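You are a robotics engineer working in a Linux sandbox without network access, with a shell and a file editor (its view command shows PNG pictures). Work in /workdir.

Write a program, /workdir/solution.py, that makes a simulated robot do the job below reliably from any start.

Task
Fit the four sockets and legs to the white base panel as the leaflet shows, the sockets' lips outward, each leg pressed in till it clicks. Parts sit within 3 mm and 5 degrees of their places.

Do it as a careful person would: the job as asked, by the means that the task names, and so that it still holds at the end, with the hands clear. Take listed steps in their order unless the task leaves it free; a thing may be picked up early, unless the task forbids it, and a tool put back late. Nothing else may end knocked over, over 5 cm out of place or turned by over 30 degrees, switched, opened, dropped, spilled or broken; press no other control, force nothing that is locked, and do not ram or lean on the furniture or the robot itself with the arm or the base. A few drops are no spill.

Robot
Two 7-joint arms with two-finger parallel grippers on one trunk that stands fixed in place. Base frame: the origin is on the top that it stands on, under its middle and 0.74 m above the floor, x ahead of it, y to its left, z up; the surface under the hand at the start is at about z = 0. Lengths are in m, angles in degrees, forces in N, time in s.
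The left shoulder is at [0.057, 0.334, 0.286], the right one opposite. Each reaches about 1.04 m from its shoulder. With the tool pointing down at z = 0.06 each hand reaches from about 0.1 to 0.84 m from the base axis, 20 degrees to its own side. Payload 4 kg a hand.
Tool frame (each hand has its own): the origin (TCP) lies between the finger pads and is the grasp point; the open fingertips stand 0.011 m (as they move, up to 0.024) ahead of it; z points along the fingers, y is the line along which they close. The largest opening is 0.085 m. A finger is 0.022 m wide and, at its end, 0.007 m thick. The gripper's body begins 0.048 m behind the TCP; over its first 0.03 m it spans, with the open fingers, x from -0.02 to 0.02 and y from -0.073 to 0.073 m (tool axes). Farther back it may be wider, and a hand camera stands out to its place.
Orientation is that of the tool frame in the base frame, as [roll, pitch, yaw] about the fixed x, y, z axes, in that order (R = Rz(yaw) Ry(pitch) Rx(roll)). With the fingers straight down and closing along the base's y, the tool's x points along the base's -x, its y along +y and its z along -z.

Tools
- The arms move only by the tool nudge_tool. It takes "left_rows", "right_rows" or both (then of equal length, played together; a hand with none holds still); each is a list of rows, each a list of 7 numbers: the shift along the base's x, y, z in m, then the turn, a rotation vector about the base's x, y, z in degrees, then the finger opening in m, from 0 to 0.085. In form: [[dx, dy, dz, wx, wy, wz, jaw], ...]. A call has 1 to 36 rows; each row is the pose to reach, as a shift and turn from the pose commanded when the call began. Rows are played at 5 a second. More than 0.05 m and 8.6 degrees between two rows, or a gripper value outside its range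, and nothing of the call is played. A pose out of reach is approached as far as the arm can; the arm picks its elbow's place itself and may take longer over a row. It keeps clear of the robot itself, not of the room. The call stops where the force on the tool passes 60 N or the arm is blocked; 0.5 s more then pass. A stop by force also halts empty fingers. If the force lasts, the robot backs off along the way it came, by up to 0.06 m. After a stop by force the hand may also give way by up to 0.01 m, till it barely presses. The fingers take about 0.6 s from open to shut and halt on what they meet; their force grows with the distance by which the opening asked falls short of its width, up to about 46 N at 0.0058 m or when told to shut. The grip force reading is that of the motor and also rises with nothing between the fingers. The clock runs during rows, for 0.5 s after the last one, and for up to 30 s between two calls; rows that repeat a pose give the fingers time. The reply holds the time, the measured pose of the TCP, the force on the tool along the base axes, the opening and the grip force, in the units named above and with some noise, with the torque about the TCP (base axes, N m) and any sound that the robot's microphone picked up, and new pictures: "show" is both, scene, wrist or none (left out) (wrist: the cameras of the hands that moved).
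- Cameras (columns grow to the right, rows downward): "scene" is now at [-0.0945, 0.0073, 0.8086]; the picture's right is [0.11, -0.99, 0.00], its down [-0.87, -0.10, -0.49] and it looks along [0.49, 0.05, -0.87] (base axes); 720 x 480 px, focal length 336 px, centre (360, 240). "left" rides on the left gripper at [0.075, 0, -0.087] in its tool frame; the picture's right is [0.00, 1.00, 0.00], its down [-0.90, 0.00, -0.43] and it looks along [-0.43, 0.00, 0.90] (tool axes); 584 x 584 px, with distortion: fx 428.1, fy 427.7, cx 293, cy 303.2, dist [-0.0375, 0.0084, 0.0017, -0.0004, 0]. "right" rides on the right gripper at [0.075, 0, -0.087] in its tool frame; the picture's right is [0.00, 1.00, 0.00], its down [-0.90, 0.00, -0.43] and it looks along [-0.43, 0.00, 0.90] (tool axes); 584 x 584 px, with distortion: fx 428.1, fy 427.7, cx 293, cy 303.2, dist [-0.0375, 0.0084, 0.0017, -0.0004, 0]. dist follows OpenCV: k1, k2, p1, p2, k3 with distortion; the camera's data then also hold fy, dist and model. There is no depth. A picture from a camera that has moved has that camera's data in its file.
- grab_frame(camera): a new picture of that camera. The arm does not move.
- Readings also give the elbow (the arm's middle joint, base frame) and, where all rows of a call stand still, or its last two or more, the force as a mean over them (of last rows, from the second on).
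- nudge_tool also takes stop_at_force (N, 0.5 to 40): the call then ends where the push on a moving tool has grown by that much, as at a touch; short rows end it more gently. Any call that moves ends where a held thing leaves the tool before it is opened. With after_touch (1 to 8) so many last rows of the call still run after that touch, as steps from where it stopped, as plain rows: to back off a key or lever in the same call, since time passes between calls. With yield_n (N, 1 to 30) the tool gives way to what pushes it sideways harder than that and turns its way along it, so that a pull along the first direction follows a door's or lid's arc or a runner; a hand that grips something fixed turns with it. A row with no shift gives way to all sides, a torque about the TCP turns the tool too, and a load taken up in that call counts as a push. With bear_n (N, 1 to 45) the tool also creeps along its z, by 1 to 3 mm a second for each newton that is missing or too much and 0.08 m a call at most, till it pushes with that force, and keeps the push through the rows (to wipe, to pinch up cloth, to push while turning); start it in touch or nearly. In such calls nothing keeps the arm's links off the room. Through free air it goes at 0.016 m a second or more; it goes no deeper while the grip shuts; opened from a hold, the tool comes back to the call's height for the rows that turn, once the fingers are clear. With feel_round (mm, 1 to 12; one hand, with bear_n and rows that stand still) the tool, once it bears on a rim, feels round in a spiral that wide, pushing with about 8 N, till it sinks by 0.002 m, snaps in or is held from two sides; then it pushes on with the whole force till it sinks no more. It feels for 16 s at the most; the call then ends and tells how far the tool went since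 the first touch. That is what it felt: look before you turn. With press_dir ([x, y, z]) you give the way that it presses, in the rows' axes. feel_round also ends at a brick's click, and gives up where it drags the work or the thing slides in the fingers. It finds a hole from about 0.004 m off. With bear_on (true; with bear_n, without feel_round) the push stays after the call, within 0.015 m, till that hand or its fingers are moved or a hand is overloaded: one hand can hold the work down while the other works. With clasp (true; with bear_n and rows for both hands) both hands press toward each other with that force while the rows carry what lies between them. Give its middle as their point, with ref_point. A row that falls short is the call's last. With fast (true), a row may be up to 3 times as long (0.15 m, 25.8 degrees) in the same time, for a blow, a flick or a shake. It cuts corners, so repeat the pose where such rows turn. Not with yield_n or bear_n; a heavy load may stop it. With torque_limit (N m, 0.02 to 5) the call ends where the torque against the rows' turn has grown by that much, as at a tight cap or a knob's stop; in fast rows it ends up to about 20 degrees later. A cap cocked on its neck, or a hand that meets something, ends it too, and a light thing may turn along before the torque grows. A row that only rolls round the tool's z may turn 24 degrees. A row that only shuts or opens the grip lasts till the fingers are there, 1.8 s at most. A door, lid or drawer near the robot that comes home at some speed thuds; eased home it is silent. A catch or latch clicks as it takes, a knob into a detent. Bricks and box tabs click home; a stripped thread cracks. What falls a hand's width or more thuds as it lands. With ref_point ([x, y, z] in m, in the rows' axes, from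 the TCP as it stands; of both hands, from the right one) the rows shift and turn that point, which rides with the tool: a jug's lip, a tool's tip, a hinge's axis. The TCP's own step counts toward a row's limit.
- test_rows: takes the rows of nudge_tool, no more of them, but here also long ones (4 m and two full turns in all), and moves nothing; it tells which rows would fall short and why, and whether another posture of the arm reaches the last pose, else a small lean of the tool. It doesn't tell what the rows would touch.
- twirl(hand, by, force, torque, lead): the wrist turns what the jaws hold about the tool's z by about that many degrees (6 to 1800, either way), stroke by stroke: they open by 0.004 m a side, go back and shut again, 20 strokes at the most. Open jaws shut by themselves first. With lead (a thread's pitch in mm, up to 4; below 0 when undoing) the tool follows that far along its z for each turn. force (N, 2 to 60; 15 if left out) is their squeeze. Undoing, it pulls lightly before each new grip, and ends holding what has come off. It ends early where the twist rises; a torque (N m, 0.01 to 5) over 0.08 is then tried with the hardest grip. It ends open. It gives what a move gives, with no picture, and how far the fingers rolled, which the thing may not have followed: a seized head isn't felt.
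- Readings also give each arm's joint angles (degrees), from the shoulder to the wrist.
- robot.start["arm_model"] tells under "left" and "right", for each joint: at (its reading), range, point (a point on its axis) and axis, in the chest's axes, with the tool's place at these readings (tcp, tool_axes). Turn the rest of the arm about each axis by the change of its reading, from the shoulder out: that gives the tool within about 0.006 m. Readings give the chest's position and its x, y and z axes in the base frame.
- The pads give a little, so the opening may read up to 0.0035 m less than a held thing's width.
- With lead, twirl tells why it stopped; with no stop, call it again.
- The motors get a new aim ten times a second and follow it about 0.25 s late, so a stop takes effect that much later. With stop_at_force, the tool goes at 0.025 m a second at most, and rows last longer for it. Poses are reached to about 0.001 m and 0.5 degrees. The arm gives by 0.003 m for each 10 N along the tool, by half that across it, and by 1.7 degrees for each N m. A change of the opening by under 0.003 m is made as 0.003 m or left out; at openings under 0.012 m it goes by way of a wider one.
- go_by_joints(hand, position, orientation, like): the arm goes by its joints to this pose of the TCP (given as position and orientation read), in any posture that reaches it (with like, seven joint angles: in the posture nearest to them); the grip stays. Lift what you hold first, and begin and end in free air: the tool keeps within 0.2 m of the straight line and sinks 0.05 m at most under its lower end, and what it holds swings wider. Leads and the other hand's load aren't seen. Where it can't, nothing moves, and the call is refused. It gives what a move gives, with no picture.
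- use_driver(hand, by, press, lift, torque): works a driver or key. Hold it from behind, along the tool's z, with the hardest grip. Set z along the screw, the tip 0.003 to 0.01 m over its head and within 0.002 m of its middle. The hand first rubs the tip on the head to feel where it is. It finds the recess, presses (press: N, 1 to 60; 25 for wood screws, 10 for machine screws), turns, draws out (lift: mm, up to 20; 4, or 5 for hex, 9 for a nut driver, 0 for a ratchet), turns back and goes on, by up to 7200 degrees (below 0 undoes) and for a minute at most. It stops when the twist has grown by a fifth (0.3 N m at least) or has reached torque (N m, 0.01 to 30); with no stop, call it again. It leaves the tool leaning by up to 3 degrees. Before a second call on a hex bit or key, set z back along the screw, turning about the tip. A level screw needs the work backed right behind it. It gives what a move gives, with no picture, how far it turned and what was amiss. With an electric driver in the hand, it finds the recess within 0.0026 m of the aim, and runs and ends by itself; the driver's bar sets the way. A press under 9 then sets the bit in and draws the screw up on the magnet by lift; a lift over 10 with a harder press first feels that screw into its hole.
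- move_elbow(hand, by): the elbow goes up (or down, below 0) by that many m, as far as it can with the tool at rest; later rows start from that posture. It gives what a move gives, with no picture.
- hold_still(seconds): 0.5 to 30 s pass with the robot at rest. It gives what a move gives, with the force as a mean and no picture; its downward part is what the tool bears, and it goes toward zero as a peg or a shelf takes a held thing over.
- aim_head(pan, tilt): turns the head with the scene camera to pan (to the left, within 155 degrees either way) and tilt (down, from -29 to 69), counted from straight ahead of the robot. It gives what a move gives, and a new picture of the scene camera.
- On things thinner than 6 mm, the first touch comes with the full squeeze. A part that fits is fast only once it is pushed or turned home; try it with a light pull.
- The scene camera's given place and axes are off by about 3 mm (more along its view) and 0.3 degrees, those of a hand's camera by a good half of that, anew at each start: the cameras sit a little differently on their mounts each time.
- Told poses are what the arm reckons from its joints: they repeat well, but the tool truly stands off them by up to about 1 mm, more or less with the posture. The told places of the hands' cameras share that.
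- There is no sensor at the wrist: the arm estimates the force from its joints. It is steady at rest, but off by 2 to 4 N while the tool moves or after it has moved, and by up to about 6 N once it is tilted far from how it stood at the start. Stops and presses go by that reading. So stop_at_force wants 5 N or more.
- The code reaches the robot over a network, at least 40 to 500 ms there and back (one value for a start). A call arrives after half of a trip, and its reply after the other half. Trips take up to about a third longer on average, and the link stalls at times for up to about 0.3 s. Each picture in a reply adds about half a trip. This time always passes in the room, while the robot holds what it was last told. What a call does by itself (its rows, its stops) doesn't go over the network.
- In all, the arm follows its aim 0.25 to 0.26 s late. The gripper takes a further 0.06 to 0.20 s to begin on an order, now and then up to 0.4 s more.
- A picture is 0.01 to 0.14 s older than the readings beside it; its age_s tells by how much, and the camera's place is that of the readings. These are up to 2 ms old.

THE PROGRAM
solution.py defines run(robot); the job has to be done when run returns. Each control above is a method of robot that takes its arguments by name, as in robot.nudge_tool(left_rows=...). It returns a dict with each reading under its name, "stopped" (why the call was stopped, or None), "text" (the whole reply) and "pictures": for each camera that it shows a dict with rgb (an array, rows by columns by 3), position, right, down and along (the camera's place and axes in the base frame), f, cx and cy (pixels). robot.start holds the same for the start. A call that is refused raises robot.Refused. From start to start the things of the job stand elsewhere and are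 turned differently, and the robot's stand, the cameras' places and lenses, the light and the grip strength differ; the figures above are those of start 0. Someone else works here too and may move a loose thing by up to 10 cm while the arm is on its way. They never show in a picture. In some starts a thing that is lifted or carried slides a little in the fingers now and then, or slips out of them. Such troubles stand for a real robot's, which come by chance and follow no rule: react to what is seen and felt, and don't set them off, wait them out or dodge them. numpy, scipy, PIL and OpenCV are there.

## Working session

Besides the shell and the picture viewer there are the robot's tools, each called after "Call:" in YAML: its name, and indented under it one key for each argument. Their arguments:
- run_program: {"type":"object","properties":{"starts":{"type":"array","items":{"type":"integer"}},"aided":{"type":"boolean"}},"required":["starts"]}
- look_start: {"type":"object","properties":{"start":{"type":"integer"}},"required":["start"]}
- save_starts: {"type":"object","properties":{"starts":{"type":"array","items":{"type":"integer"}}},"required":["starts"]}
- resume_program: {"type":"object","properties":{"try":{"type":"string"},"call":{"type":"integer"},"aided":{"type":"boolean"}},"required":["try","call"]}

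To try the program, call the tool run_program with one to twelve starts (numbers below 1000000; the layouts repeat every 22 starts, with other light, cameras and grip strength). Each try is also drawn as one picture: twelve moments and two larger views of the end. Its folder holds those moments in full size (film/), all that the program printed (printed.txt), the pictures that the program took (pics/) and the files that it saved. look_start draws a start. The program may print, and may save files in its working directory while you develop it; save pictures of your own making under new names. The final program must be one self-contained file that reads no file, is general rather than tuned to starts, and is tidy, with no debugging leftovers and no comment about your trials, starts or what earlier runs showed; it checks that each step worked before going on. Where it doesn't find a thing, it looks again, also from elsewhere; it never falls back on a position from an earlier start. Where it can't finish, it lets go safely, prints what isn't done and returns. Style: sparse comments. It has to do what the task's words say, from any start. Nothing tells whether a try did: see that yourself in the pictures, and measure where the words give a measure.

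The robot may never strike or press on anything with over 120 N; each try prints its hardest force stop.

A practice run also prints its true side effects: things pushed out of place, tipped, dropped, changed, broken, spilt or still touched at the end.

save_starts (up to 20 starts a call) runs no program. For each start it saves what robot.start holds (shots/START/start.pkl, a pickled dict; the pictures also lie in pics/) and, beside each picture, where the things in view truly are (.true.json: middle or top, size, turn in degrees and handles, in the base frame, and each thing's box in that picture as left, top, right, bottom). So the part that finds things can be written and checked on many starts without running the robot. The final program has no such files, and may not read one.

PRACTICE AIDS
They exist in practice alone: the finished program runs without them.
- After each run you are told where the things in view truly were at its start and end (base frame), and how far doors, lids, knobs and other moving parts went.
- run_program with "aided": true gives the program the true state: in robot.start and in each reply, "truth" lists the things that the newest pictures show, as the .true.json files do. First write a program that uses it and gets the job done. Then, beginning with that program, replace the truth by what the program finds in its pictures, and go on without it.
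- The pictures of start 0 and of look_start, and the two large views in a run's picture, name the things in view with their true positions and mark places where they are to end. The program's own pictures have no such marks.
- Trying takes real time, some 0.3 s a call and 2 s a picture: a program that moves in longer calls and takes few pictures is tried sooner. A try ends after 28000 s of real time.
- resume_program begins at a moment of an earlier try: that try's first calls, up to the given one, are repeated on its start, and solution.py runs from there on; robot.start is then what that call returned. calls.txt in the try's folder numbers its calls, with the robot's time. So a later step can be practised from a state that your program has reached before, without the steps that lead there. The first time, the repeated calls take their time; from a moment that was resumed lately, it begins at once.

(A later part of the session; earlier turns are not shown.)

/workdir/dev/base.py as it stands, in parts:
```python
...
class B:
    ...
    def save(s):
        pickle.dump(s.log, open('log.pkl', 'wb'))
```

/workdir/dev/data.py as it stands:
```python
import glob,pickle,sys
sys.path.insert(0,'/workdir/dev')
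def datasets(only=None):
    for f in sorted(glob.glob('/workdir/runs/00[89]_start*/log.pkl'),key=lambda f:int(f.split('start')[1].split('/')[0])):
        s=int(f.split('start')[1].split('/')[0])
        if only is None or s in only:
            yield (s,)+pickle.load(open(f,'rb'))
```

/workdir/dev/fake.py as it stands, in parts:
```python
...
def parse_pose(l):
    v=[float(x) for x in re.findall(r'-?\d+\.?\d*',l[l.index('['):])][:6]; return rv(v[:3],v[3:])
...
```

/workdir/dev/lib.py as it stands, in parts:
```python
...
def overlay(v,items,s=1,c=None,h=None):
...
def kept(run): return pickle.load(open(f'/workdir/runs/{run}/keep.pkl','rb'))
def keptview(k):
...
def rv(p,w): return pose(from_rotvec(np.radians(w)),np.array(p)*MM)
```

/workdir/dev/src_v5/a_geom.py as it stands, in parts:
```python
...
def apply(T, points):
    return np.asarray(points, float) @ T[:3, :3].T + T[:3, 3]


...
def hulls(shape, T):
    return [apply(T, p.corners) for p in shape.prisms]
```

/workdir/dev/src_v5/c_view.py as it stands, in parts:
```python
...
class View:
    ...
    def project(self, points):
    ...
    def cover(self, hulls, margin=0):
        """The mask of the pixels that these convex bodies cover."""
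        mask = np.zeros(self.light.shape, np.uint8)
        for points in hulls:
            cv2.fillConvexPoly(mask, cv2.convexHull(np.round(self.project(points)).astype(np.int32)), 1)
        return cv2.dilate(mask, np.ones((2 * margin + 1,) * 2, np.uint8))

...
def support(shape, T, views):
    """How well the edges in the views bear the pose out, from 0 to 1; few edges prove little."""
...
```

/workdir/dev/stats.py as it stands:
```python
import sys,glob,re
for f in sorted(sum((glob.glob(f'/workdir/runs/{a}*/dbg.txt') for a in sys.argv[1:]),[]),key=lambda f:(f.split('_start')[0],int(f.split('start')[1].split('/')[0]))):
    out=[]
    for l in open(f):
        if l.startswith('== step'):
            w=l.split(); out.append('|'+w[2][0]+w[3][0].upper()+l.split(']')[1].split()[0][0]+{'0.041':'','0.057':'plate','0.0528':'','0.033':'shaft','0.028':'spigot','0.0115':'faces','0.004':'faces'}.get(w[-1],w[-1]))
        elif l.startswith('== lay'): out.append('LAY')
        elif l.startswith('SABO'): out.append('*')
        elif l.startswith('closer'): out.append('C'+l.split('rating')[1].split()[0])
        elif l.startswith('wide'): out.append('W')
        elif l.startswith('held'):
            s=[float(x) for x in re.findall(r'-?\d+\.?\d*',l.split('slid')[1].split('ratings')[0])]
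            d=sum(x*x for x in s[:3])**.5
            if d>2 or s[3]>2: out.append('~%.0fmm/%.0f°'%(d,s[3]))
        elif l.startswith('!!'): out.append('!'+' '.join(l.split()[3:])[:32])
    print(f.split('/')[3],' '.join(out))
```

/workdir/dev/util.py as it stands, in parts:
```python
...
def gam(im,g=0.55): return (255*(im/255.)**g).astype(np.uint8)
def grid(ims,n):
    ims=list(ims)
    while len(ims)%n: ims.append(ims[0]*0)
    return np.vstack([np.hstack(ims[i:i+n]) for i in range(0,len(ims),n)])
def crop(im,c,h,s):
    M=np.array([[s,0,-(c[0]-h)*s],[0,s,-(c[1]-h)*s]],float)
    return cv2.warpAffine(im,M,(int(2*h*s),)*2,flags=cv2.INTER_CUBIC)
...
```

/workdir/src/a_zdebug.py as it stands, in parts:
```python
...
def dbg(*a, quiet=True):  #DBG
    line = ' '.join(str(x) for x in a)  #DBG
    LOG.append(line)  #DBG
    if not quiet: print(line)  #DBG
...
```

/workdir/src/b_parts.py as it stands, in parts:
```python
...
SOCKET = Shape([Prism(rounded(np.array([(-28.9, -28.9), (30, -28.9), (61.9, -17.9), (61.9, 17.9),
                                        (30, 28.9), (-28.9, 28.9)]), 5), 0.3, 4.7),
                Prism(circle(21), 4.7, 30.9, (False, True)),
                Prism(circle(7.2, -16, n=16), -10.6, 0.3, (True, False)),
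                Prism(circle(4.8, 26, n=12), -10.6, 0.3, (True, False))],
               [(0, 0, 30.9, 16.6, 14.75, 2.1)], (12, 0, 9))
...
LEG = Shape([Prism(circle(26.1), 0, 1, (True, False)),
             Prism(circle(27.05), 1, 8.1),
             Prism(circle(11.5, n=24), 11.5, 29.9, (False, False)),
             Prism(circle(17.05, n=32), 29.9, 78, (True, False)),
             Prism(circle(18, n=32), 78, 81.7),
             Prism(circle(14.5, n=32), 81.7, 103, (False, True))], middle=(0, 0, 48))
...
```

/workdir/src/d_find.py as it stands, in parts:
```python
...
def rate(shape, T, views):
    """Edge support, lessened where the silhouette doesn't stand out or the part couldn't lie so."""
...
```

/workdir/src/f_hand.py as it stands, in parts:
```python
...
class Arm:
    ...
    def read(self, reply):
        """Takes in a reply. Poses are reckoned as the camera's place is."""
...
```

Call:
run_program:
  starts: [1012,1013,1014,1015,1016,1017,1018,1019,1020,1021,1027,1028]

```text
start 1012: the program ran to its end; ended at 535 s after 190 calls; force stops 0; side effects: none; picture: runs/026_start1012/film.png
truly, at the start (base frame, m): cabinet base panel middle [0.465, 0.0, 0.009], turned 90.0 degrees; leg socket middle [0.46, -0.445, 0.034], turned 35.0 degrees; leg socket middle [0.346, -0.291, 0.021], turned 19.0 degrees; leg socket middle [0.422, 0.269, 0.035], turned -128.0 degrees; leg socket middle [0.364, 0.43, 0.03], turned -111.0 degrees; plinth leg middle [0.579, -0.383, 0.041], turned 103.0 degrees; plinth leg middle [0.558, -0.296, 0.041], turned 103.0 degrees; plinth leg middle [0.55, 0.295, 0.041], turned 90.0 degrees; plinth leg middle [0.55, 0.385, 0.041], turned 90.0 degrees; leg parts board middle [0.48, 0.34, 0.02], turned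 90.0 degrees; leg leaflet middle [0.172, 0.011, 0.133], turned 92.0 degrees; leg parts board middle [0.5, -0.355, 0.02], turned 103.0 degrees
truly, at the end (base frame, m): cabinet base panel middle [0.465, 0.0, 0.009], turned 90.0 degrees; leg socket middle [0.55, -0.167, 0.028], turned -90.0 degrees; leg socket middle [0.38, -0.167, 0.028], turned -90.0 degrees; leg socket middle [0.38, 0.166, 0.028], turned 90.0 degrees; leg socket middle [0.55, 0.167, 0.028], turned 90.0 degrees; plinth leg middle [0.38, -0.15, 0.079], turned -180.0 degrees; plinth leg middle [0.55, -0.15, 0.079], turned 155.0 degrees; plinth leg middle [0.55, 0.15, 0.079], turned 24.0 degrees; plinth leg middle [0.38, 0.15, 0.079], turned 0.0 degrees; leg parts board middle [0.5, -0.355, 0.02], turned 103.0 degrees; leg parts board middle [0.48, 0.34, 0.02], turned 90.0 degrees
Trouble: the socket left the fingers
Done: four sockets and four legs are in.

start 1013: the program ran to its end; ended at 519 s after 191 calls; force stops 0; side effects: none; picture: runs/026_start1013/film.png
truly, at the start (base frame, m): cabinet base panel middle [0.466, 0.005, 0.009], turned 92.0 degrees; leg socket middle [0.366, -0.448, 0.031], turned 58.0 degrees; leg socket middle [0.44, -0.27, 0.03], turned -70.0 degrees; leg socket middle [0.348, 0.301, 0.03], turned 48.0 degrees; leg socket middle [0.466, 0.465, 0.021], turned 137.0 degrees; plinth leg middle [0.539, -0.408, 0.041], turned 88.0 degrees; plinth leg middle [0.542, -0.318, 0.041], turned 88.0 degrees; plinth leg middle [0.56, 0.287, 0.041], turned 85.0 degrees; plinth leg middle [0.569, 0.376, 0.041], turned 85.0 degrees; leg parts board middle [0.471, -0.361, 0.02], turned 88.0 degrees; leg parts board middle [0.495, 0.338, 0.02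], turned 85.0 degrees; leg leaflet middle [0.155, 0.002, 0.133], turned 90.0 degrees
truly, at the end (base frame, m): cabinet base panel middle [0.466, 0.005, 0.009], turned 92.0 degrees; leg socket middle [0.556, -0.159, 0.028], turned -88.0 degrees; leg socket middle [0.386, -0.163, 0.028], turned -89.0 degrees; leg socket middle [0.377, 0.17, 0.028], turned 91.0 degrees; leg socket middle [0.547, 0.174, 0.028], turned 91.0 degrees; plinth leg middle [0.385, -0.147, 0.079], turned -178.0 degrees; plinth leg middle [0.555, -0.142, 0.079], turned 158.0 degrees; plinth leg middle [0.547, 0.157, 0.079], turned 25.0 degrees; plinth leg middle [0.377, 0.153, 0.079], turned -111.0 degrees; leg parts board middle [0.471, -0.361, 0.02], turned 88.0 degrees; leg parts board middle [0.495, 0.338, 0.02], turned 85.0 degrees
Trouble: the leg left the fingers
Done: four sockets and four legs are in.

start 1014: the program ran to its end; ended at 469 s after 171 calls; force stops 0; side effects: none; picture: runs/026_start1014/film.png
truly, at the start (base frame, m): cabinet base panel middle [0.479, 0.014, 0.009], turned 84.0 degrees; leg socket middle [0.481, -0.497, 0.022], turned 96.0 degrees; leg socket middle [0.323, -0.422, 0.024], turned 169.0 degrees; leg socket middle [0.438, 0.469, 0.021], turned -3.0 degrees; leg socket middle [0.328, 0.312, 0.025], turned -136.0 degrees; plinth leg middle [0.569, -0.383, 0.041], turned 110.0 degrees; plinth leg middle [0.538, -0.298, 0.041], turned 110.0 degrees; plinth leg middle [0.55, 0.295, 0.041], turned 90.0 degrees; plinth leg middle [0.55, 0.385, 0.041], turned 90.0 degrees; leg leaflet middle [0.18, -0.01, 0.133], turned 87.0 degrees; leg parts board middle [0.488, -0.365, 0.02], turned 110.0 degrees; leg parts board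 middle [0.48, 0.34, 0.02], turned 90.0 degrees
truly, at the end (base frame, m): cabinet base panel middle [0.479, 0.014, 0.009], turned 84.0 degrees; leg socket middle [0.547, -0.16, 0.028], turned -96.0 degrees; leg socket middle [0.378, -0.144, 0.028], turned -96.0 degrees; leg socket middle [0.58, 0.171, 0.028], turned 84.0 degrees; leg socket middle [0.41, 0.187, 0.028], turned 85.0 degrees; plinth leg middle [0.38, -0.127, 0.079], turned -173.0 degrees; plinth leg middle [0.549, -0.144, 0.079], turned 163.0 degrees; plinth leg middle [0.578, 0.155, 0.079], turned 19.0 degrees; plinth leg middle [0.409, 0.171, 0.079], turned 6.0 degrees; leg parts board middle [0.488, -0.365, 0.02], turned 110.0 degrees; leg parts board middle [0.48, 0.34, 0.02], turned 90.0 degrees
Done: four sockets and four legs are in.

start 1015: the program ran to its end; ended at 693 s after 216 calls; force stops 0; side effects: none; picture: runs/026_start1015/film.png
truly, at the start (base frame, m): cabinet base panel middle [0.438, -0.025, 0.009], turned 88.0 degrees; leg socket middle [0.561, -0.479, 0.021], turned -16.0 degrees; leg socket middle [0.397, -0.295, 0.035], turned 180.0 degrees; leg socket middle [0.392, 0.202, 0.025], turned 165.0 degrees; leg socket middle [0.335, 0.445, 0.021], turned 136.0 degrees; plinth leg middle [0.55, -0.385, 0.041], turned 90.0 degrees; plinth leg middle [0.55, -0.295, 0.041], turned 90.0 degrees; plinth leg middle [0.532, 0.267, 0.041], turned 88.0 degrees; plinth leg middle [0.535, 0.357, 0.041], turned 88.0 degrees; leg parts board middle [0.463, 0.314, 0.02], turned 88.0 degrees; leg parts board middle [0.48, -0.34, 0.02], turned 90.0 degrees; leg leaflet middle [0.168, 0.007, 0.133], turned 89.0 degrees
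truly, at the end (base frame, m): cabinet base panel middle [0.438, -0.025, 0.009], turned 88.0 degrees; leg socket middle [0.518, -0.194, 0.028], turned -92.0 degrees; leg socket middle [0.348, -0.189, 0.028], turned -92.0 degrees; leg socket middle [0.358, 0.144, 0.028], turned 88.0 degrees; leg socket middle [0.528, 0.139, 0.028], turned 88.0 degrees; plinth leg middle [0.349, -0.173, 0.079], turned 168.0 degrees; plinth leg middle [0.519, -0.178, 0.079], turned 154.0 degrees; plinth leg middle [0.528, 0.122, 0.079], turned 22.0 degrees; plinth leg middle [0.358, 0.127, 0.079], turned -14.0 degrees; leg parts board middle [0.48, -0.34, 0.02], turned 90.0 degrees; leg parts board middle [0.463, 0.314, 0.02], turned 88.0 degrees
Trouble: the leg left the fingers
Trouble: the leg left the fingers
Done: four sockets and four legs are in.

start 1016: the program ran to its end; ended at 487 s after 173 calls; force stops 0; side effects: none; picture: runs/026_start1016/film.png
truly, at the start (base frame, m): cabinet base panel middle [0.467, 0.013, 0.009], turned 92.0 degrees; leg socket middle [0.432, -0.208, 0.021], turned 179.0 degrees; leg socket middle [0.343, -0.493, 0.021], turned -130.0 degrees; leg socket middle [0.517, 0.477, 0.021], turned 165.0 degrees; leg socket middle [0.406, 0.313, 0.035], turned 106.0 degrees; plinth leg middle [0.524, -0.392, 0.041], turned 91.0 degrees; plinth leg middle [0.523, -0.302, 0.041], turned 91.0 degrees; plinth leg middle [0.569, 0.282, 0.041], turned 90.0 degrees; plinth leg middle [0.569, 0.372, 0.041], turned 90.0 degrees; leg parts board middle [0.499, 0.327, 0.02], turned 90.0 degrees; leg parts board middle [0.453, -0.348, 0.02], turned 91.0 degrees; leg leaflet middle [0.178, -0.023, 0.133], turned 92.0 degrees
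truly, at the end (base frame, m): cabinet base panel middle [0.467, 0.013, 0.009], turned 92.0 degrees; leg socket middle [0.387, -0.156, 0.028], turned -88.0 degrees; leg socket middle [0.557, -0.151, 0.028], turned -88.0 degrees; leg socket middle [0.547, 0.181, 0.028], turned 92.0 degrees; leg socket middle [0.377, 0.176, 0.028], turned 92.0 degrees; plinth leg middle [0.387, -0.14, 0.079], turned -179.0 degrees; plinth leg middle [0.557, -0.135, 0.079], turned 158.0 degrees; plinth leg middle [0.548, 0.165, 0.079], turned 14.0 degrees; plinth leg middle [0.378, 0.16, 0.079], turned 3.0 degrees; leg parts board middle [0.453, -0.348, 0.02], turned 91.0 degrees; leg parts board middle [0.499, 0.327, 0.02], turned 90.0 degrees
Done: four sockets and four legs are in.

start 1017: the program ran to its end; ended at 690 s after 235 calls; force stops 0; side effects: none; picture: runs/026_start1017/film.png
truly, at the start (base frame, m): cabinet base panel middle [0.472, -0.006, 0.009], turned 89.0 degrees; leg socket middle [0.322, -0.407, 0.021], turned 68.0 degrees; leg socket middle [0.402, -0.325, 0.035], turned -177.0 degrees; leg socket middle [0.363, 0.355, 0.033], turned 0.0 degrees; leg socket middle [0.408, 0.471, 0.021], turned -36.0 degrees; plinth leg middle [0.559, -0.407, 0.041], turned 93.0 degrees; plinth leg middle [0.554, -0.317, 0.041], turned 93.0 degrees; plinth leg middle [0.525, 0.276, 0.041], turned 80.0 degrees; plinth leg middle [0.54, 0.365, 0.041], turned 80.0 degrees; leg parts board middle [0.464, 0.332, 0.02], turned 80.0 degrees; leg leaflet middle [0.178, -0.022, 0.133], turned 95.0 degrees; leg parts board middle [0.487, -0.366, 0.02], turned 93.0 degrees
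truly, at the end (base frame, m): cabinet base panel middle [0.473, -0.006, 0.009], turned 89.0 degrees; leg socket middle [0.554, -0.174, 0.028], turned -91.0 degrees; leg socket middle [0.384, -0.171, 0.028], turned -91.0 degrees; leg socket middle [0.392, 0.162, 0.028], turned 89.0 degrees; leg socket middle [0.561, 0.159, 0.028], turned 89.0 degrees; plinth leg middle [0.554, -0.158, 0.079], turned 154.0 degrees; plinth leg middle [0.385, -0.154, 0.079], turned 11.0 degrees; plinth leg middle [0.561, 0.142, 0.079], turned 23.0 degrees; plinth leg middle [0.391, 0.146, 0.079], turned -1.0 degrees; leg parts board middle [0.487, -0.366, 0.02], turned 93.0 degrees; leg parts board middle [0.464, 0.332, 0.02], turned 80.0 degrees
Trouble: the socket isn't where it was
Trouble: the leg left the fingers
Done: four sockets and four legs are in.

start 1018: the program ran to its end; ended at 467 s after 169 calls; force stops 0; side effects: none; picture: runs/026_start1018/film.png
truly, at the start (base frame, m): cabinet base panel middle [0.475, -0.017, 0.009], turned 94.0 degrees; leg socket middle [0.336, -0.419, 0.023], turned -152.0 degrees; leg socket middle [0.445, -0.254, 0.025], turned -143.0 degrees; leg socket middle [0.369, 0.446, 0.021], turned 175.0 degrees; leg socket middle [0.637, 0.156, 0.021], turned -49.0 degrees; plinth leg middle [0.584, -0.396, 0.041], turned 94.0 degrees; plinth leg middle [0.579, -0.306, 0.041], turned 94.0 degrees; plinth leg middle [0.547, 0.293, 0.041], turned 97.0 degrees; plinth leg middle [0.537, 0.382, 0.041], turned 97.0 degrees; leg parts board middle [0.512, -0.355, 0.02], turned 94.0 degrees; leg parts board middle [0.473, 0.33, 0.02], turned 97.0 degrees; leg leaflet middle [0.176, -0.01, 0.133], turned 93.0 degrees
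truly, at the end (base frame, m): cabinet base panel middle [0.475, -0.017, 0.009], turned 94.0 degrees; leg socket middle [0.571, -0.177, 0.028], turned -86.0 degrees; leg socket middle [0.401, -0.188, 0.028], turned -86.0 degrees; leg socket middle [0.38, 0.144, 0.028], turned 94.0 degrees; leg socket middle [0.549, 0.155, 0.028], turned 94.0 degrees; plinth leg middle [0.4, -0.172, 0.079], turned 172.0 degrees; plinth leg middle [0.57, -0.161, 0.079], turned 171.0 degrees; plinth leg middle [0.55, 0.138, 0.079], turned 15.0 degrees; plinth leg middle [0.381, 0.128, 0.079], turned -8.0 degrees; leg parts board middle [0.512, -0.355, 0.02], turned 94.0 degrees; leg parts board middle [0.473, 0.33, 0.02], turned 97.0 degrees
Done: four sockets and four legs are in.

start 1019: the program ran to its end; ended at 557 s after 195 calls; force stops 0; side effects: none; picture: runs/026_start1019/film.png
truly, at the start (base frame, m): cabinet base panel middle [0.465, 0.0, 0.009], turned 90.0 degrees; leg socket middle [0.365, -0.413, 0.035], turned -145.0 degrees; leg socket middle [0.376, -0.264, 0.031], turned -65.0 degrees; leg socket middle [0.329, 0.292, 0.029], turned 84.0 degrees; leg socket middle [0.534, 0.224, 0.025], turned 5.0 degrees; plinth leg middle [0.553, -0.399, 0.041], turned 88.0 degrees; plinth leg middle [0.556, -0.309, 0.041], turned 88.0 degrees; plinth leg middle [0.55, 0.295, 0.041], turned 90.0 degrees; plinth leg middle [0.55, 0.385, 0.041], turned 90.0 degrees; leg parts board middle [0.48, 0.34, 0.02], turned 90.0 degrees; leg parts board middle [0.485, -0.352, 0.02], turned 88.0 degrees; leg leaflet middle [0.155, -0.014, 0.133], turned 90.0 degrees
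truly, at the end (base frame, m): cabinet base panel middle [0.465, 0.0, 0.009], turned 90.0 degrees; leg socket middle [0.55, -0.167, 0.028], turned -90.0 degrees; leg socket middle [0.38, -0.167, 0.028], turned -90.0 degrees; leg socket middle [0.38, 0.166, 0.028], turned 90.0 degrees; leg socket middle [0.55, 0.166, 0.028], turned 90.0 degrees; plinth leg middle [0.38, -0.15, 0.079], turned -180.0 degrees; plinth leg middle [0.55, -0.15, 0.079], turned 156.0 degrees; plinth leg middle [0.55, 0.15, 0.079], turned 24.0 degrees; plinth leg middle [0.38, 0.15, 0.079], turned 0.0 degrees; leg parts board middle [0.485, -0.352, 0.02], turned 88.0 degrees; leg parts board middle [0.48, 0.34, 0.02], turned 90.0 degrees
Done: four sockets and four legs are in.

start 1020: the program ran to its end; ended at 582 s after 198 calls; force stops 0; side effects: none; picture: runs/026_start1020/film.png
truly, at the start (base frame, m): cabinet base panel middle [0.467, 0.005, 0.009], turned 88.0 degrees; leg socket middle [0.43, -0.475, 0.022], turned 87.0 degrees; leg socket middle [0.356, -0.249, 0.021], turned -117.0 degrees; leg socket middle [0.427, 0.49, 0.021], turned 53.0 degrees; leg socket middle [0.622, 0.094, 0.021], turned -94.0 degrees; plinth leg middle [0.58, -0.397, 0.041], turned 89.0 degrees; plinth leg middle [0.582, -0.307, 0.041], turned 89.0 degrees; plinth leg middle [0.572, 0.291, 0.041], turned 89.0 degrees; plinth leg middle [0.574, 0.381, 0.041], turned 89.0 degrees; leg parts board middle [0.511, -0.351, 0.02], turned 89.0 degrees; leg parts board middle [0.503, 0.337, 0.02], turned 89.0 degrees; leg leaflet middle [0.172, -0.022, 0.133], turned 86.0 degrees
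truly, at the end (base frame, m): cabinet base panel middle [0.467, 0.005, 0.009], turned 88.0 degrees; leg socket middle [0.547, -0.164, 0.028], turned -92.0 degrees; leg socket middle [0.376, -0.158, 0.028], turned -92.0 degrees; leg socket middle [0.388, 0.175, 0.028], turned 88.0 degrees; leg socket middle [0.558, 0.169, 0.028], turned 88.0 degrees; plinth leg middle [0.377, -0.142, 0.079], turned 178.0 degrees; plinth leg middle [0.547, -0.147, 0.079], turned 166.0 degrees; plinth leg middle [0.558, 0.152, 0.079], turned 11.0 degrees; plinth leg middle [0.388, 0.158, 0.079], turned -3.0 degrees; leg parts board middle [0.511, -0.351, 0.02], turned 89.0 degrees; leg parts board middle [0.503, 0.337, 0.02], turned 89.0 degrees
Trouble: the leg left the fingers
Done: four sockets and four legs are in.

start 1021: the program ran to its end; ended at 469 s after 165 calls; force stops 0; side effects: none; picture: runs/026_start1021/film.png
truly, at the start (base frame, m): cabinet base panel middle [0.493, 0.02, 0.009], turned 94.0 degrees; leg socket middle [0.447, -0.493, 0.021], turned -74.0 degrees; leg socket middle [0.34, -0.285, 0.03], turned -59.0 degrees; leg socket middle [0.648, 0.145, 0.021], turned 106.0 degrees; leg socket middle [0.43, 0.228, 0.031], turned -38.0 degrees; plinth leg middle [0.55, -0.385, 0.041], turned 90.0 degrees; plinth leg middle [0.55, -0.295, 0.041], turned 90.0 degrees; plinth leg middle [0.55, 0.295, 0.041], turned 90.0 degrees; plinth leg middle [0.55, 0.385, 0.041], turned 90.0 degrees; leg parts board middle [0.48, -0.34, 0.02], turned 90.0 degrees; leg leaflet middle [0.175, -0.001, 0.133], turned 92.0 degrees; leg parts board middle [0.48, 0.34, 0.02], turned 90.0 degrees
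truly, at the end (base frame, m): cabinet base panel middle [0.493, 0.02, 0.009], turned 94.0 degrees; leg socket middle [0.422, -0.153, 0.028], turned -86.0 degrees; leg socket middle [0.591, -0.139, 0.028], turned -86.0 degrees; leg socket middle [0.565, 0.192, 0.028], turned 94.0 degrees; leg socket middle [0.396, 0.179, 0.028], turned 95.0 degrees; plinth leg middle [0.42, -0.137, 0.079], turned 173.0 degrees; plinth leg middle [0.59, -0.123, 0.079], turned 161.0 degrees; plinth leg middle [0.566, 0.176, 0.079], turned 16.0 degrees; plinth leg middle [0.397, 0.162, 0.079], turned 4.0 degrees; leg parts board middle [0.48, 0.34, 0.02], turned 90.0 degrees; leg parts board middle [0.48, -0.34, 0.02], turned 90.0 degrees
Done: four sockets and four legs are in.

start 1027: the program ran to its end; ended at 1502 s after 481 calls; force stops 0; side effects: none; picture: runs/026_start1027/film.png
truly, at the start (base frame, m): cabinet base panel middle [0.444, -0.025, 0.009], turned 89.0 degrees; leg socket middle [0.372, -0.409, 0.035], turned 179.0 degrees; leg socket middle [0.39, -0.243, 0.026], turned 147.0 degrees; leg socket middle [0.384, 0.191, 0.027], turned -131.0 degrees; leg socket middle [0.399, 0.403, 0.03], turned -37.0 degrees; plinth leg middle [0.524, -0.411, 0.041], turned 89.0 degrees; plinth leg middle [0.525, -0.321, 0.041], turned 89.0 degrees; plinth leg middle [0.532, 0.269, 0.041], turned 89.0 degrees; plinth leg middle [0.533, 0.359, 0.041], turned 89.0 degrees; leg parts board middle [0.462, 0.315, 0.02], turned 89.0 degrees; leg parts board middle [0.455, -0.365, 0.02], turned 89.0 degrees; leg leaflet middle [0.181, 0.022, 0.133], turned 89.0 degrees
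truly, at the end (base frame, m): cabinet base panel middle [0.444, -0.025, 0.009], turned 89.0 degrees; leg socket middle [0.527, -0.192, 0.028], turned -91.0 degrees; leg socket middle [0.357, -0.19, 0.028], turned -91.0 degrees; leg socket middle [0.361, 0.143, 0.028], turned 89.0 degrees; leg socket middle [0.531, 0.141, 0.028], turned 89.0 degrees; plinth leg middle [0.435, -0.442, 0.029], turned 176.0 degrees; plinth leg middle [0.527, -0.175, 0.079], turned 155.0 degrees; plinth leg middle [0.531, 0.124, 0.079], turned 24.0 degrees; plinth leg middle [0.361, 0.126, 0.079], turned 167.0 degrees; leg parts board middle [0.455, -0.365, 0.02], turned 89.0 degrees; leg parts board middle [0.462, 0.315, 0.02], turned 89.0 degrees
Trouble: the socket left the fingers
Trouble: the leg left the fingers
Trouble: the leg left the fingers
Trouble: the leg left the fingers
Trouble: found no leg that can be taken
Trouble: found no leg that can be taken
Trouble: found no leg that can be taken
Not done: the near right leg, the click of the near right leg

start 1028: the program ran to its end; ended at 550 s after 169 calls; force stops 0; side effects: none; picture: runs/026_start1028/film.png
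truly, at the start (base frame, m): cabinet base panel middle [0.574, -0.019, 0.009], turned 89.0 degrees; leg socket middle [0.592, -0.518, 0.021], turned -49.0 degrees; leg socket middle [0.483, -0.396, 0.035], turned -136.0 degrees; leg socket middle [0.542, 0.21, 0.025], turned 153.0 degrees; leg socket middle [0.431, 0.273, 0.021], turned -93.0 degrees; plinth leg middle [0.613, -0.422, 0.041], turned 79.0 degrees; plinth leg middle [0.63, -0.333, 0.041], turned 79.0 degrees; plinth leg middle [0.665, 0.275, 0.041], turned 89.0 degrees; plinth leg middle [0.666, 0.365, 0.041], turned 89.0 degrees; leg parts board middle [0.553, -0.365, 0.02], turned 79.0 degrees; leg leaflet middle [0.247, -0.017, 0.133], turned 100.0 degrees; leg parts board middle [0.596, 0.321, 0.02], turned 89.0 degrees
truly, at the end (base frame, m): cabinet base panel middle [0.574, -0.019, 0.009], turned 89.0 degrees; leg socket middle [0.656, -0.187, 0.028], turned -91.0 degrees; leg socket middle [0.486, -0.183, 0.028], turned -91.0 degrees; leg socket middle [0.493, 0.149, 0.028], turned 89.0 degrees; leg socket middle [0.663, 0.146, 0.028], turned 89.0 degrees; plinth leg middle [0.486, -0.167, 0.079], turned -157.0 degrees; plinth leg middle [0.656, -0.17, 0.079], turned 131.0 degrees; plinth leg middle [0.662, 0.13, 0.079], turned 60.0 degrees; plinth leg middle [0.492, 0.133, 0.079], turned -1.0 degrees; leg parts board middle [0.553, -0.365, 0.02], turned 79.0 degrees; leg parts board middle [0.596, 0.321, 0.02], turned 89.0 degrees
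Done: four sockets and four legs are in.
```

```bash
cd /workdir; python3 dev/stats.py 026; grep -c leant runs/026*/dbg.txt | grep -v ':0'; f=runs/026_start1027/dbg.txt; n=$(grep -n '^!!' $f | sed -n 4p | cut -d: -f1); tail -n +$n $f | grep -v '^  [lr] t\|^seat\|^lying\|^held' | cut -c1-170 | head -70
```

```text
026_start1012 |lS0 |rS2 |rS3 !socket left the fingers |lS1 |rS3 ~0mm/3° |lL1 ~0mm/3° |rL3 |rL2 |lL0 ~0mm/4°
026_start1013 |rS2 |lS1 |lS0 |rS3 |lL1 ~3mm/2° |rL3 |rL2 |lL0 ~0mm/2° !leg left the fingers |lL0
026_start1014 |lS0 |rS2 |lS1 |rS3 |lL1 |rL3 |lL0 |rL2
026_start1015 |lS0 |rS2 |rS3 |lS1 |rL3 |lL1 |lL0 |rL2 !leg left the fingers C0.32 |rL2 !leg left the fingers |rL2
026_start1016 |rS2 |lS0 |lS1 |rS3 |lL1 |rL3 |rL2 |lL0
026_start1017 |rS2 !socket isn't where it was |rS2 |lS0 |lS1 |rS3 W ~2mm/4° |lL1 ~7mm/5° |rL3 !leg left the fingers |rL3 W ~11mm/29° LAY |lL0shaft |rL3 |lL0
026_start1018 |lS1 |rS2 |lS0 |rS3 |rL3 |lL1 |lL0 |rL2
026_start1019 |lS1 |rS2 |rS3 |lSN LAY |lS0 |lL1 |rL3 |lL0 |rL2
026_start1020 |lS1 ~1mm/2° |rS2 |lS0 |rS3 |lL1 |rL3 |lL0 !leg left the fingers |lL0shaft ~8mm/0° |rL2 ~4mm/1°
026_start1021 |lS0 |lS1 |rS2 |rS3 |lL1 |rL3 |lL0 |rL2
026_start1027 |lS0 |rS2 |rS3 !socket left the fingers |rS3 |lS1 |lL1 ~0mm/4° |rL3 ~4mm/1° |lL0 !leg left the fingers |rL2 !leg left the fingers C0.20 C0.20 |lLN LAY C0.19 C0.00 C0.03 C0.20 C0.10 |lL0 !leg left the fingers C0.19 C0.00 C0.19 |lL0shaft W ~6mm/3° !no leg that can be taken C0.19 C0.00 C0.19 C0.00 C0.00 !no leg that can be taken C0.20 C0.19 !no leg that can be taken C0.20 C0.19
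026_start1028 |lS0 |rS2 |lS1 |rS3 |rL3 |lL0 |lL0 |rL2
!! t834 the leg left the fingers
  view #141
  view #142
  view #143
panel [444.8 -25.5  18. ] mm [ 0.   0.  -0.7] deg support 0.31
seed [0.432 0.016] blob 0.70 rating 0.44 leg
seed [ 0.432 -0.468] blob 0.48 rating 0.23 leg
seed [ 0.68  -0.588] blob 0.43 rating 0.06 socket
seed [0.46  0.016] blob 0.26 rating 0.43 leg
seed [ 0.672 -0.564] blob 0.22 rating 0.25 socket
seed [ 0.248 -0.488] blob 0.20 rating 0.00 socket
found leg [436.9  85.   40.4] mm [ 72.9 -72.5  49.3] deg
  view #144
  view #145
  view #146
panel [443.4 -24.5  18. ] mm [ 0.   0.  -0.6] deg support 0.29
  view #147
  view #148
  view #149
closer [ 0.435 -0.447  0.027] 3 rating 0.19 leg [ 432.3 -493.6   26.7] mm [-69.2 -68.  -76.9] deg
  view #150
  view #151
  view #152
closer [ 0.677 -0.584  0.055] 3 rating 0.00 socket [ 687.5 -602.8   52.8] mm [ 57.1 -72.9 -77.8] deg
  view #153
  view #154
  view #155
  view #156
  view #157
  view #158
  view #159
panel [445.  -25.4  18. ] mm [ 0.   0.  -0.7] deg support 0.30
seed [0.432 0.016] blob 0.64 rating 0.37 leg
seed [ 0.432 -0.468] blob 0.46 rating 0.20 leg
seed [0.46  0.016] blob 0.26 rating 0.22 socket
seed [ 0.08  -0.316] blob 0.24 rating 0.01 socket
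seed [ 0.184 -0.46 ] blob 0.23 rating 0.00 socket
seed [ 0.104 -0.324] blob 0.21 rating 0.00 socket
seed [ 0.448 -0.008] blob 0.20 rating 0.21 socket
found leg [437.4  78.4  45.1] mm [ 69.8 -74.4  53.4] deg
  view #160
  view #161
  view #162
  view #163
  view #164
  view #165
  view #166
panel [443.1 -24.5  18. ] mm [ 0.   0.  -0.6] deg support 0.28
  view #167
  view #168
  view #169
closer [ 0.437 -0.446  0.029] 3 rating 0.19 leg [ 432.5 -493.7   27.5] mm [-71.5 -64.7 -73.3] deg
plan left leg [0.428 0.032 0.039] 0 cost 0.74 + 1.36 ('tilt 23', 0.033, array([  9.,  32., -14., 108., -24.,  39., -81.]), (array([-53.,  82., -69., 120.,  25.,  33.,  85
== step left leg [0.428 0.032 0.039] 0 [37.2  0.  -9.2] mm [-90.   -0.  155.9] deg 0.033
  view #170
  view #171
  view #172
  view #173
wide search
panel moved [ 0.1 -0.9 -0.1] mm [-0.   0.   0.1] deg support 0.53 seat 0.54
  view #174
  view #175
leg 0 height 1.8
  view #176
touch at 1.8
press 0 force 38 click at 0.5
!! t983 found no leg that can be taken
  view #177
  view #178
  view #179
```

```bash
cd /workdir && cat dev/show.py; python3 - <<'E'
exec(open('/workdir/dev/lib.py').read())
K=kept('026_start1027'); T=rv([432.3,-493.6,26.7],[-69.2,-68.,-76.9]); ims=[];ims2=[];ims3=[]
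for i in (141,147,148,149):
    v=keptview(K[i]); c=v.project(apply(T,LEG.middle)); h=60 if i==141 else 110
    ims.append(overlay(v,[(LEG,T)],200/h,c,h)); ims2.append(crop(gam(v.rgb.clip(0,255)),c,h,200/h)); ims3.append(crop(np.dstack([v.grey*255]*3).astype('uint8'),c,h,200/h))
    print(i,support(LEG,T,[v]),rate(LEG,T,[v]),v.brown,np.median(v.light))
save('a.png',grid([cv2.resize(i,(400,400)) for i in ims+ims2+ims3],4))
E
```

```text
# show.py RUN ids... : raw kept views (with the held part's outline)
exec(open('/workdir/dev/lib.py').read())
K=kept(sys.argv[1]); ims=[]
for i in sys.argv[2:]:
    v=keptview(K[int(i)]); im=overlay(v,[v.held] if v.held else []); cv2.putText(im,i,(5,25),0,.8,(255,0,255),2); ims.append(im)
save('a.png',grid(ims,3 if len(ims)!=4 else 2))
141 0.2962932066411632 0.29062595014852727 -0.35008985 110.86043
147 0.2437124725482175 0.18839197880950123 -0.35008985 124.73274
148 0.23317593878425397 0.1703673746822025 -0.35008985 138.797
149 0.2563985775438028 0.21588656503491066 -0.35008985 130.15286
```

View /workdir/v/a.png

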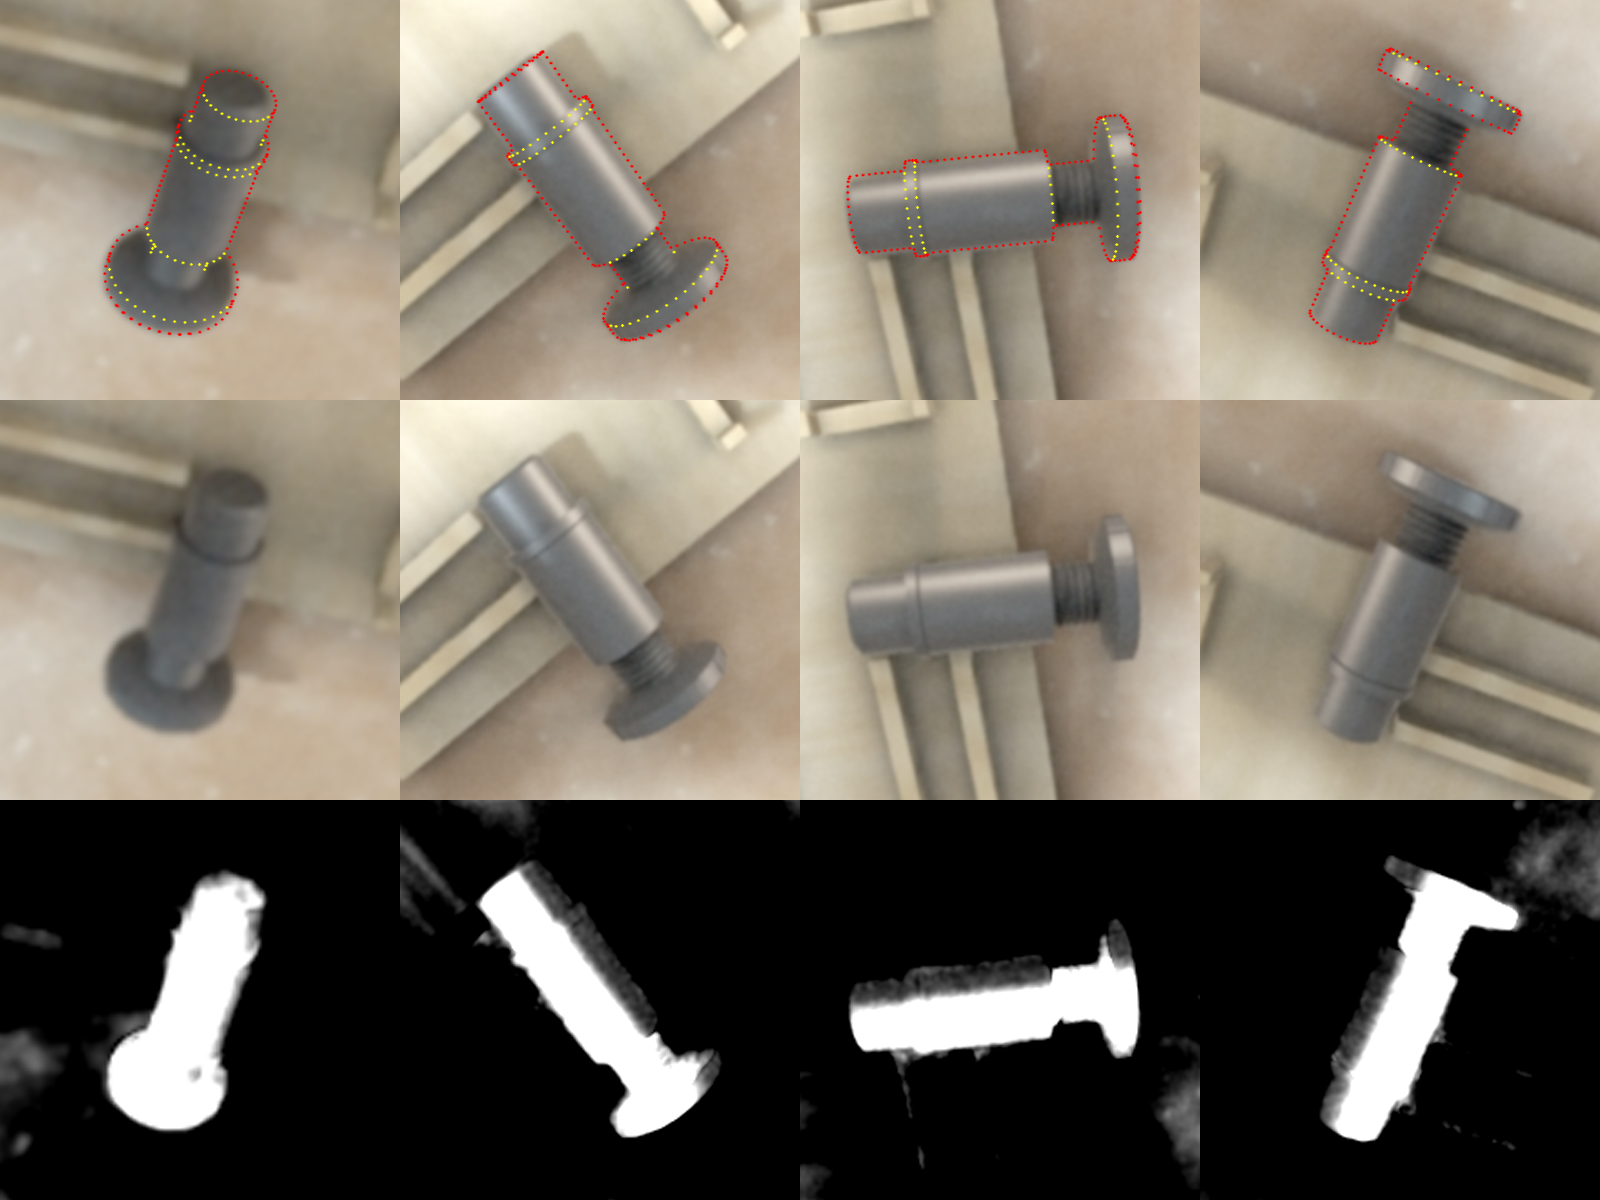

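```bash
cd /workdir && cat > dev/t_closer.py <<'E'
exec(open('/workdir/dev/lib.py').read()); exec(open('/workdir/dev/fake.py').read())
def parts(shape,T,views):
    inside, around = np.zeros(2), np.zeros(2)
    for view in views:
        body = view.cover(hulls(shape, T))
        for total, mask in ((inside, body), (around, cv2.dilate(body, np.ones((13, 13), np.uint8)) - body)):
            where = (mask > 0) & (view.clear > 0)
            total += view.grey[where].sum(), where.sum() + 1
    return inside[0]/inside[1], around[0]/around[1]
for f in sorted(glob.glob('/workdir/runs/*/dbg.txt')):
    run=f.split('/')[3]; L=open(f).read().split('\n'); K=None; ids=[]; seen=[]
    for l in L:
        if l.startswith('  view #'): ids.append(int(l.split('#')[1]))
        if l.startswith('closer') and run>='018':
            n=int(l.split(']')[1].split()[0]); name='leg' if ' leg ' in l else 'socket'; T=parse_pose(l.split(name)[1])
            if n==0 or any(np.linalg.norm(T[:3,3]-s)<.015 for s in seen): continue
            seen.append(T[:3,3]); K=K or kept(run); V=[keptview(K[i]) for i in ids[-n:]]; sh=LEG if name=='leg' else SOCKET
            Pl=[copy.copy(v) for v in V]
            for v in Pl: v.grey=np.maximum(v.grey,.4)
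            print(run,ids[-n:],name,apply(T,sh.middle),'rate %.2f supp %.2f plain %.2f in %.2f out %.2f'%(rate(sh,T,V),support(sh,T,V),support(sh,T,Pl),*parts(sh,T,V)))
E
python3 dev/t_closer.py
```

```text
018_start19 [113, 114, 115] leg [0.447 0.153 0.035] rate 0.04 supp 0.09 plain 0.08 in 0.85 out 0.45
018_start21 [95, 96, 97] leg [ 0.393 -0.361  0.042] rate 0.30 supp 0.30 plain 0.28 in 0.80 out 0.06
019_start1 [51, 52, 53] socket [0.509 0.22  0.041] rate 0.50 supp 0.50 plain 0.46 in 0.97 out 0.25
019_start1 [70, 71, 72] socket [0.464 0.    0.046] rate 0.47 supp 0.47 plain 0.41 in 0.98 out 0.34
025_start1005 [127, 128, 129] socket [ 0.667 -0.604  0.056] rate 0.00 supp 0.01 plain 0.01 in 0.08 out 0.14
025_start1005 [130, 131, 132] socket [ 0.675 -0.628  0.036] rate 0.00 supp 0.01 plain 0.01 in 0.14 out 0.15
025_start1005 [147, 148, 149] leg [0.418 0.153 0.041] rate 0.04 supp 0.13 plain 0.11 in 0.93 out 0.50
025_start1005 [156, 157, 158] socket [ 0.69  -0.628  0.032] rate 0.00 supp 0.00 plain 0.01 in 0.12 out 0.14
025_start1005 [159, 160, 161] socket [0.392 0.155 0.034] rate 0.02 supp 0.09 plain 0.09 in 0.94 out 0.68
026_start1015 [68, 69, 70] leg [ 0.462 -0.411  0.03 ] rate 0.32 supp 0.32 plain 0.29 in 0.82 out 0.05
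026_start1027 [80, 81, 82] leg [ 0.436 -0.446  0.028] rate 0.20 supp 0.25 plain 0.26 in 0.69 out 0.04
026_start1027 [112, 113, 114] socket [ 0.713 -0.588  0.043] rate 0.00 supp 0.01 plain 0.02 in 0.04 out 0.05
026_start1027 [115, 116, 117] socket [ 0.456 -0.016  0.027] rate 0.03 supp 0.09 plain 0.09 in 0.91 out 0.61
026_start1027 [135, 136, 137] socket [ 0.496 -0.023  0.051] rate 0.10 supp 0.10 plain 0.10 in 0.79 out 0.36
026_start1027 [150, 151, 152] socket [ 0.677 -0.613  0.054] rate 0.00 supp 0.01 plain 0.04 in 0.04 out 0.09
026_start1027 [186, 187, 188] socket [ 0.676 -0.617  0.041] rate 0.00 supp 0.01 plain 0.02 in 0.09 out 0.07
026_start1027 [209, 210, 211] socket [0.392 0.155 0.029] rate 0.00 supp 0.08 plain 0.07 in 0.93 out 0.65
```

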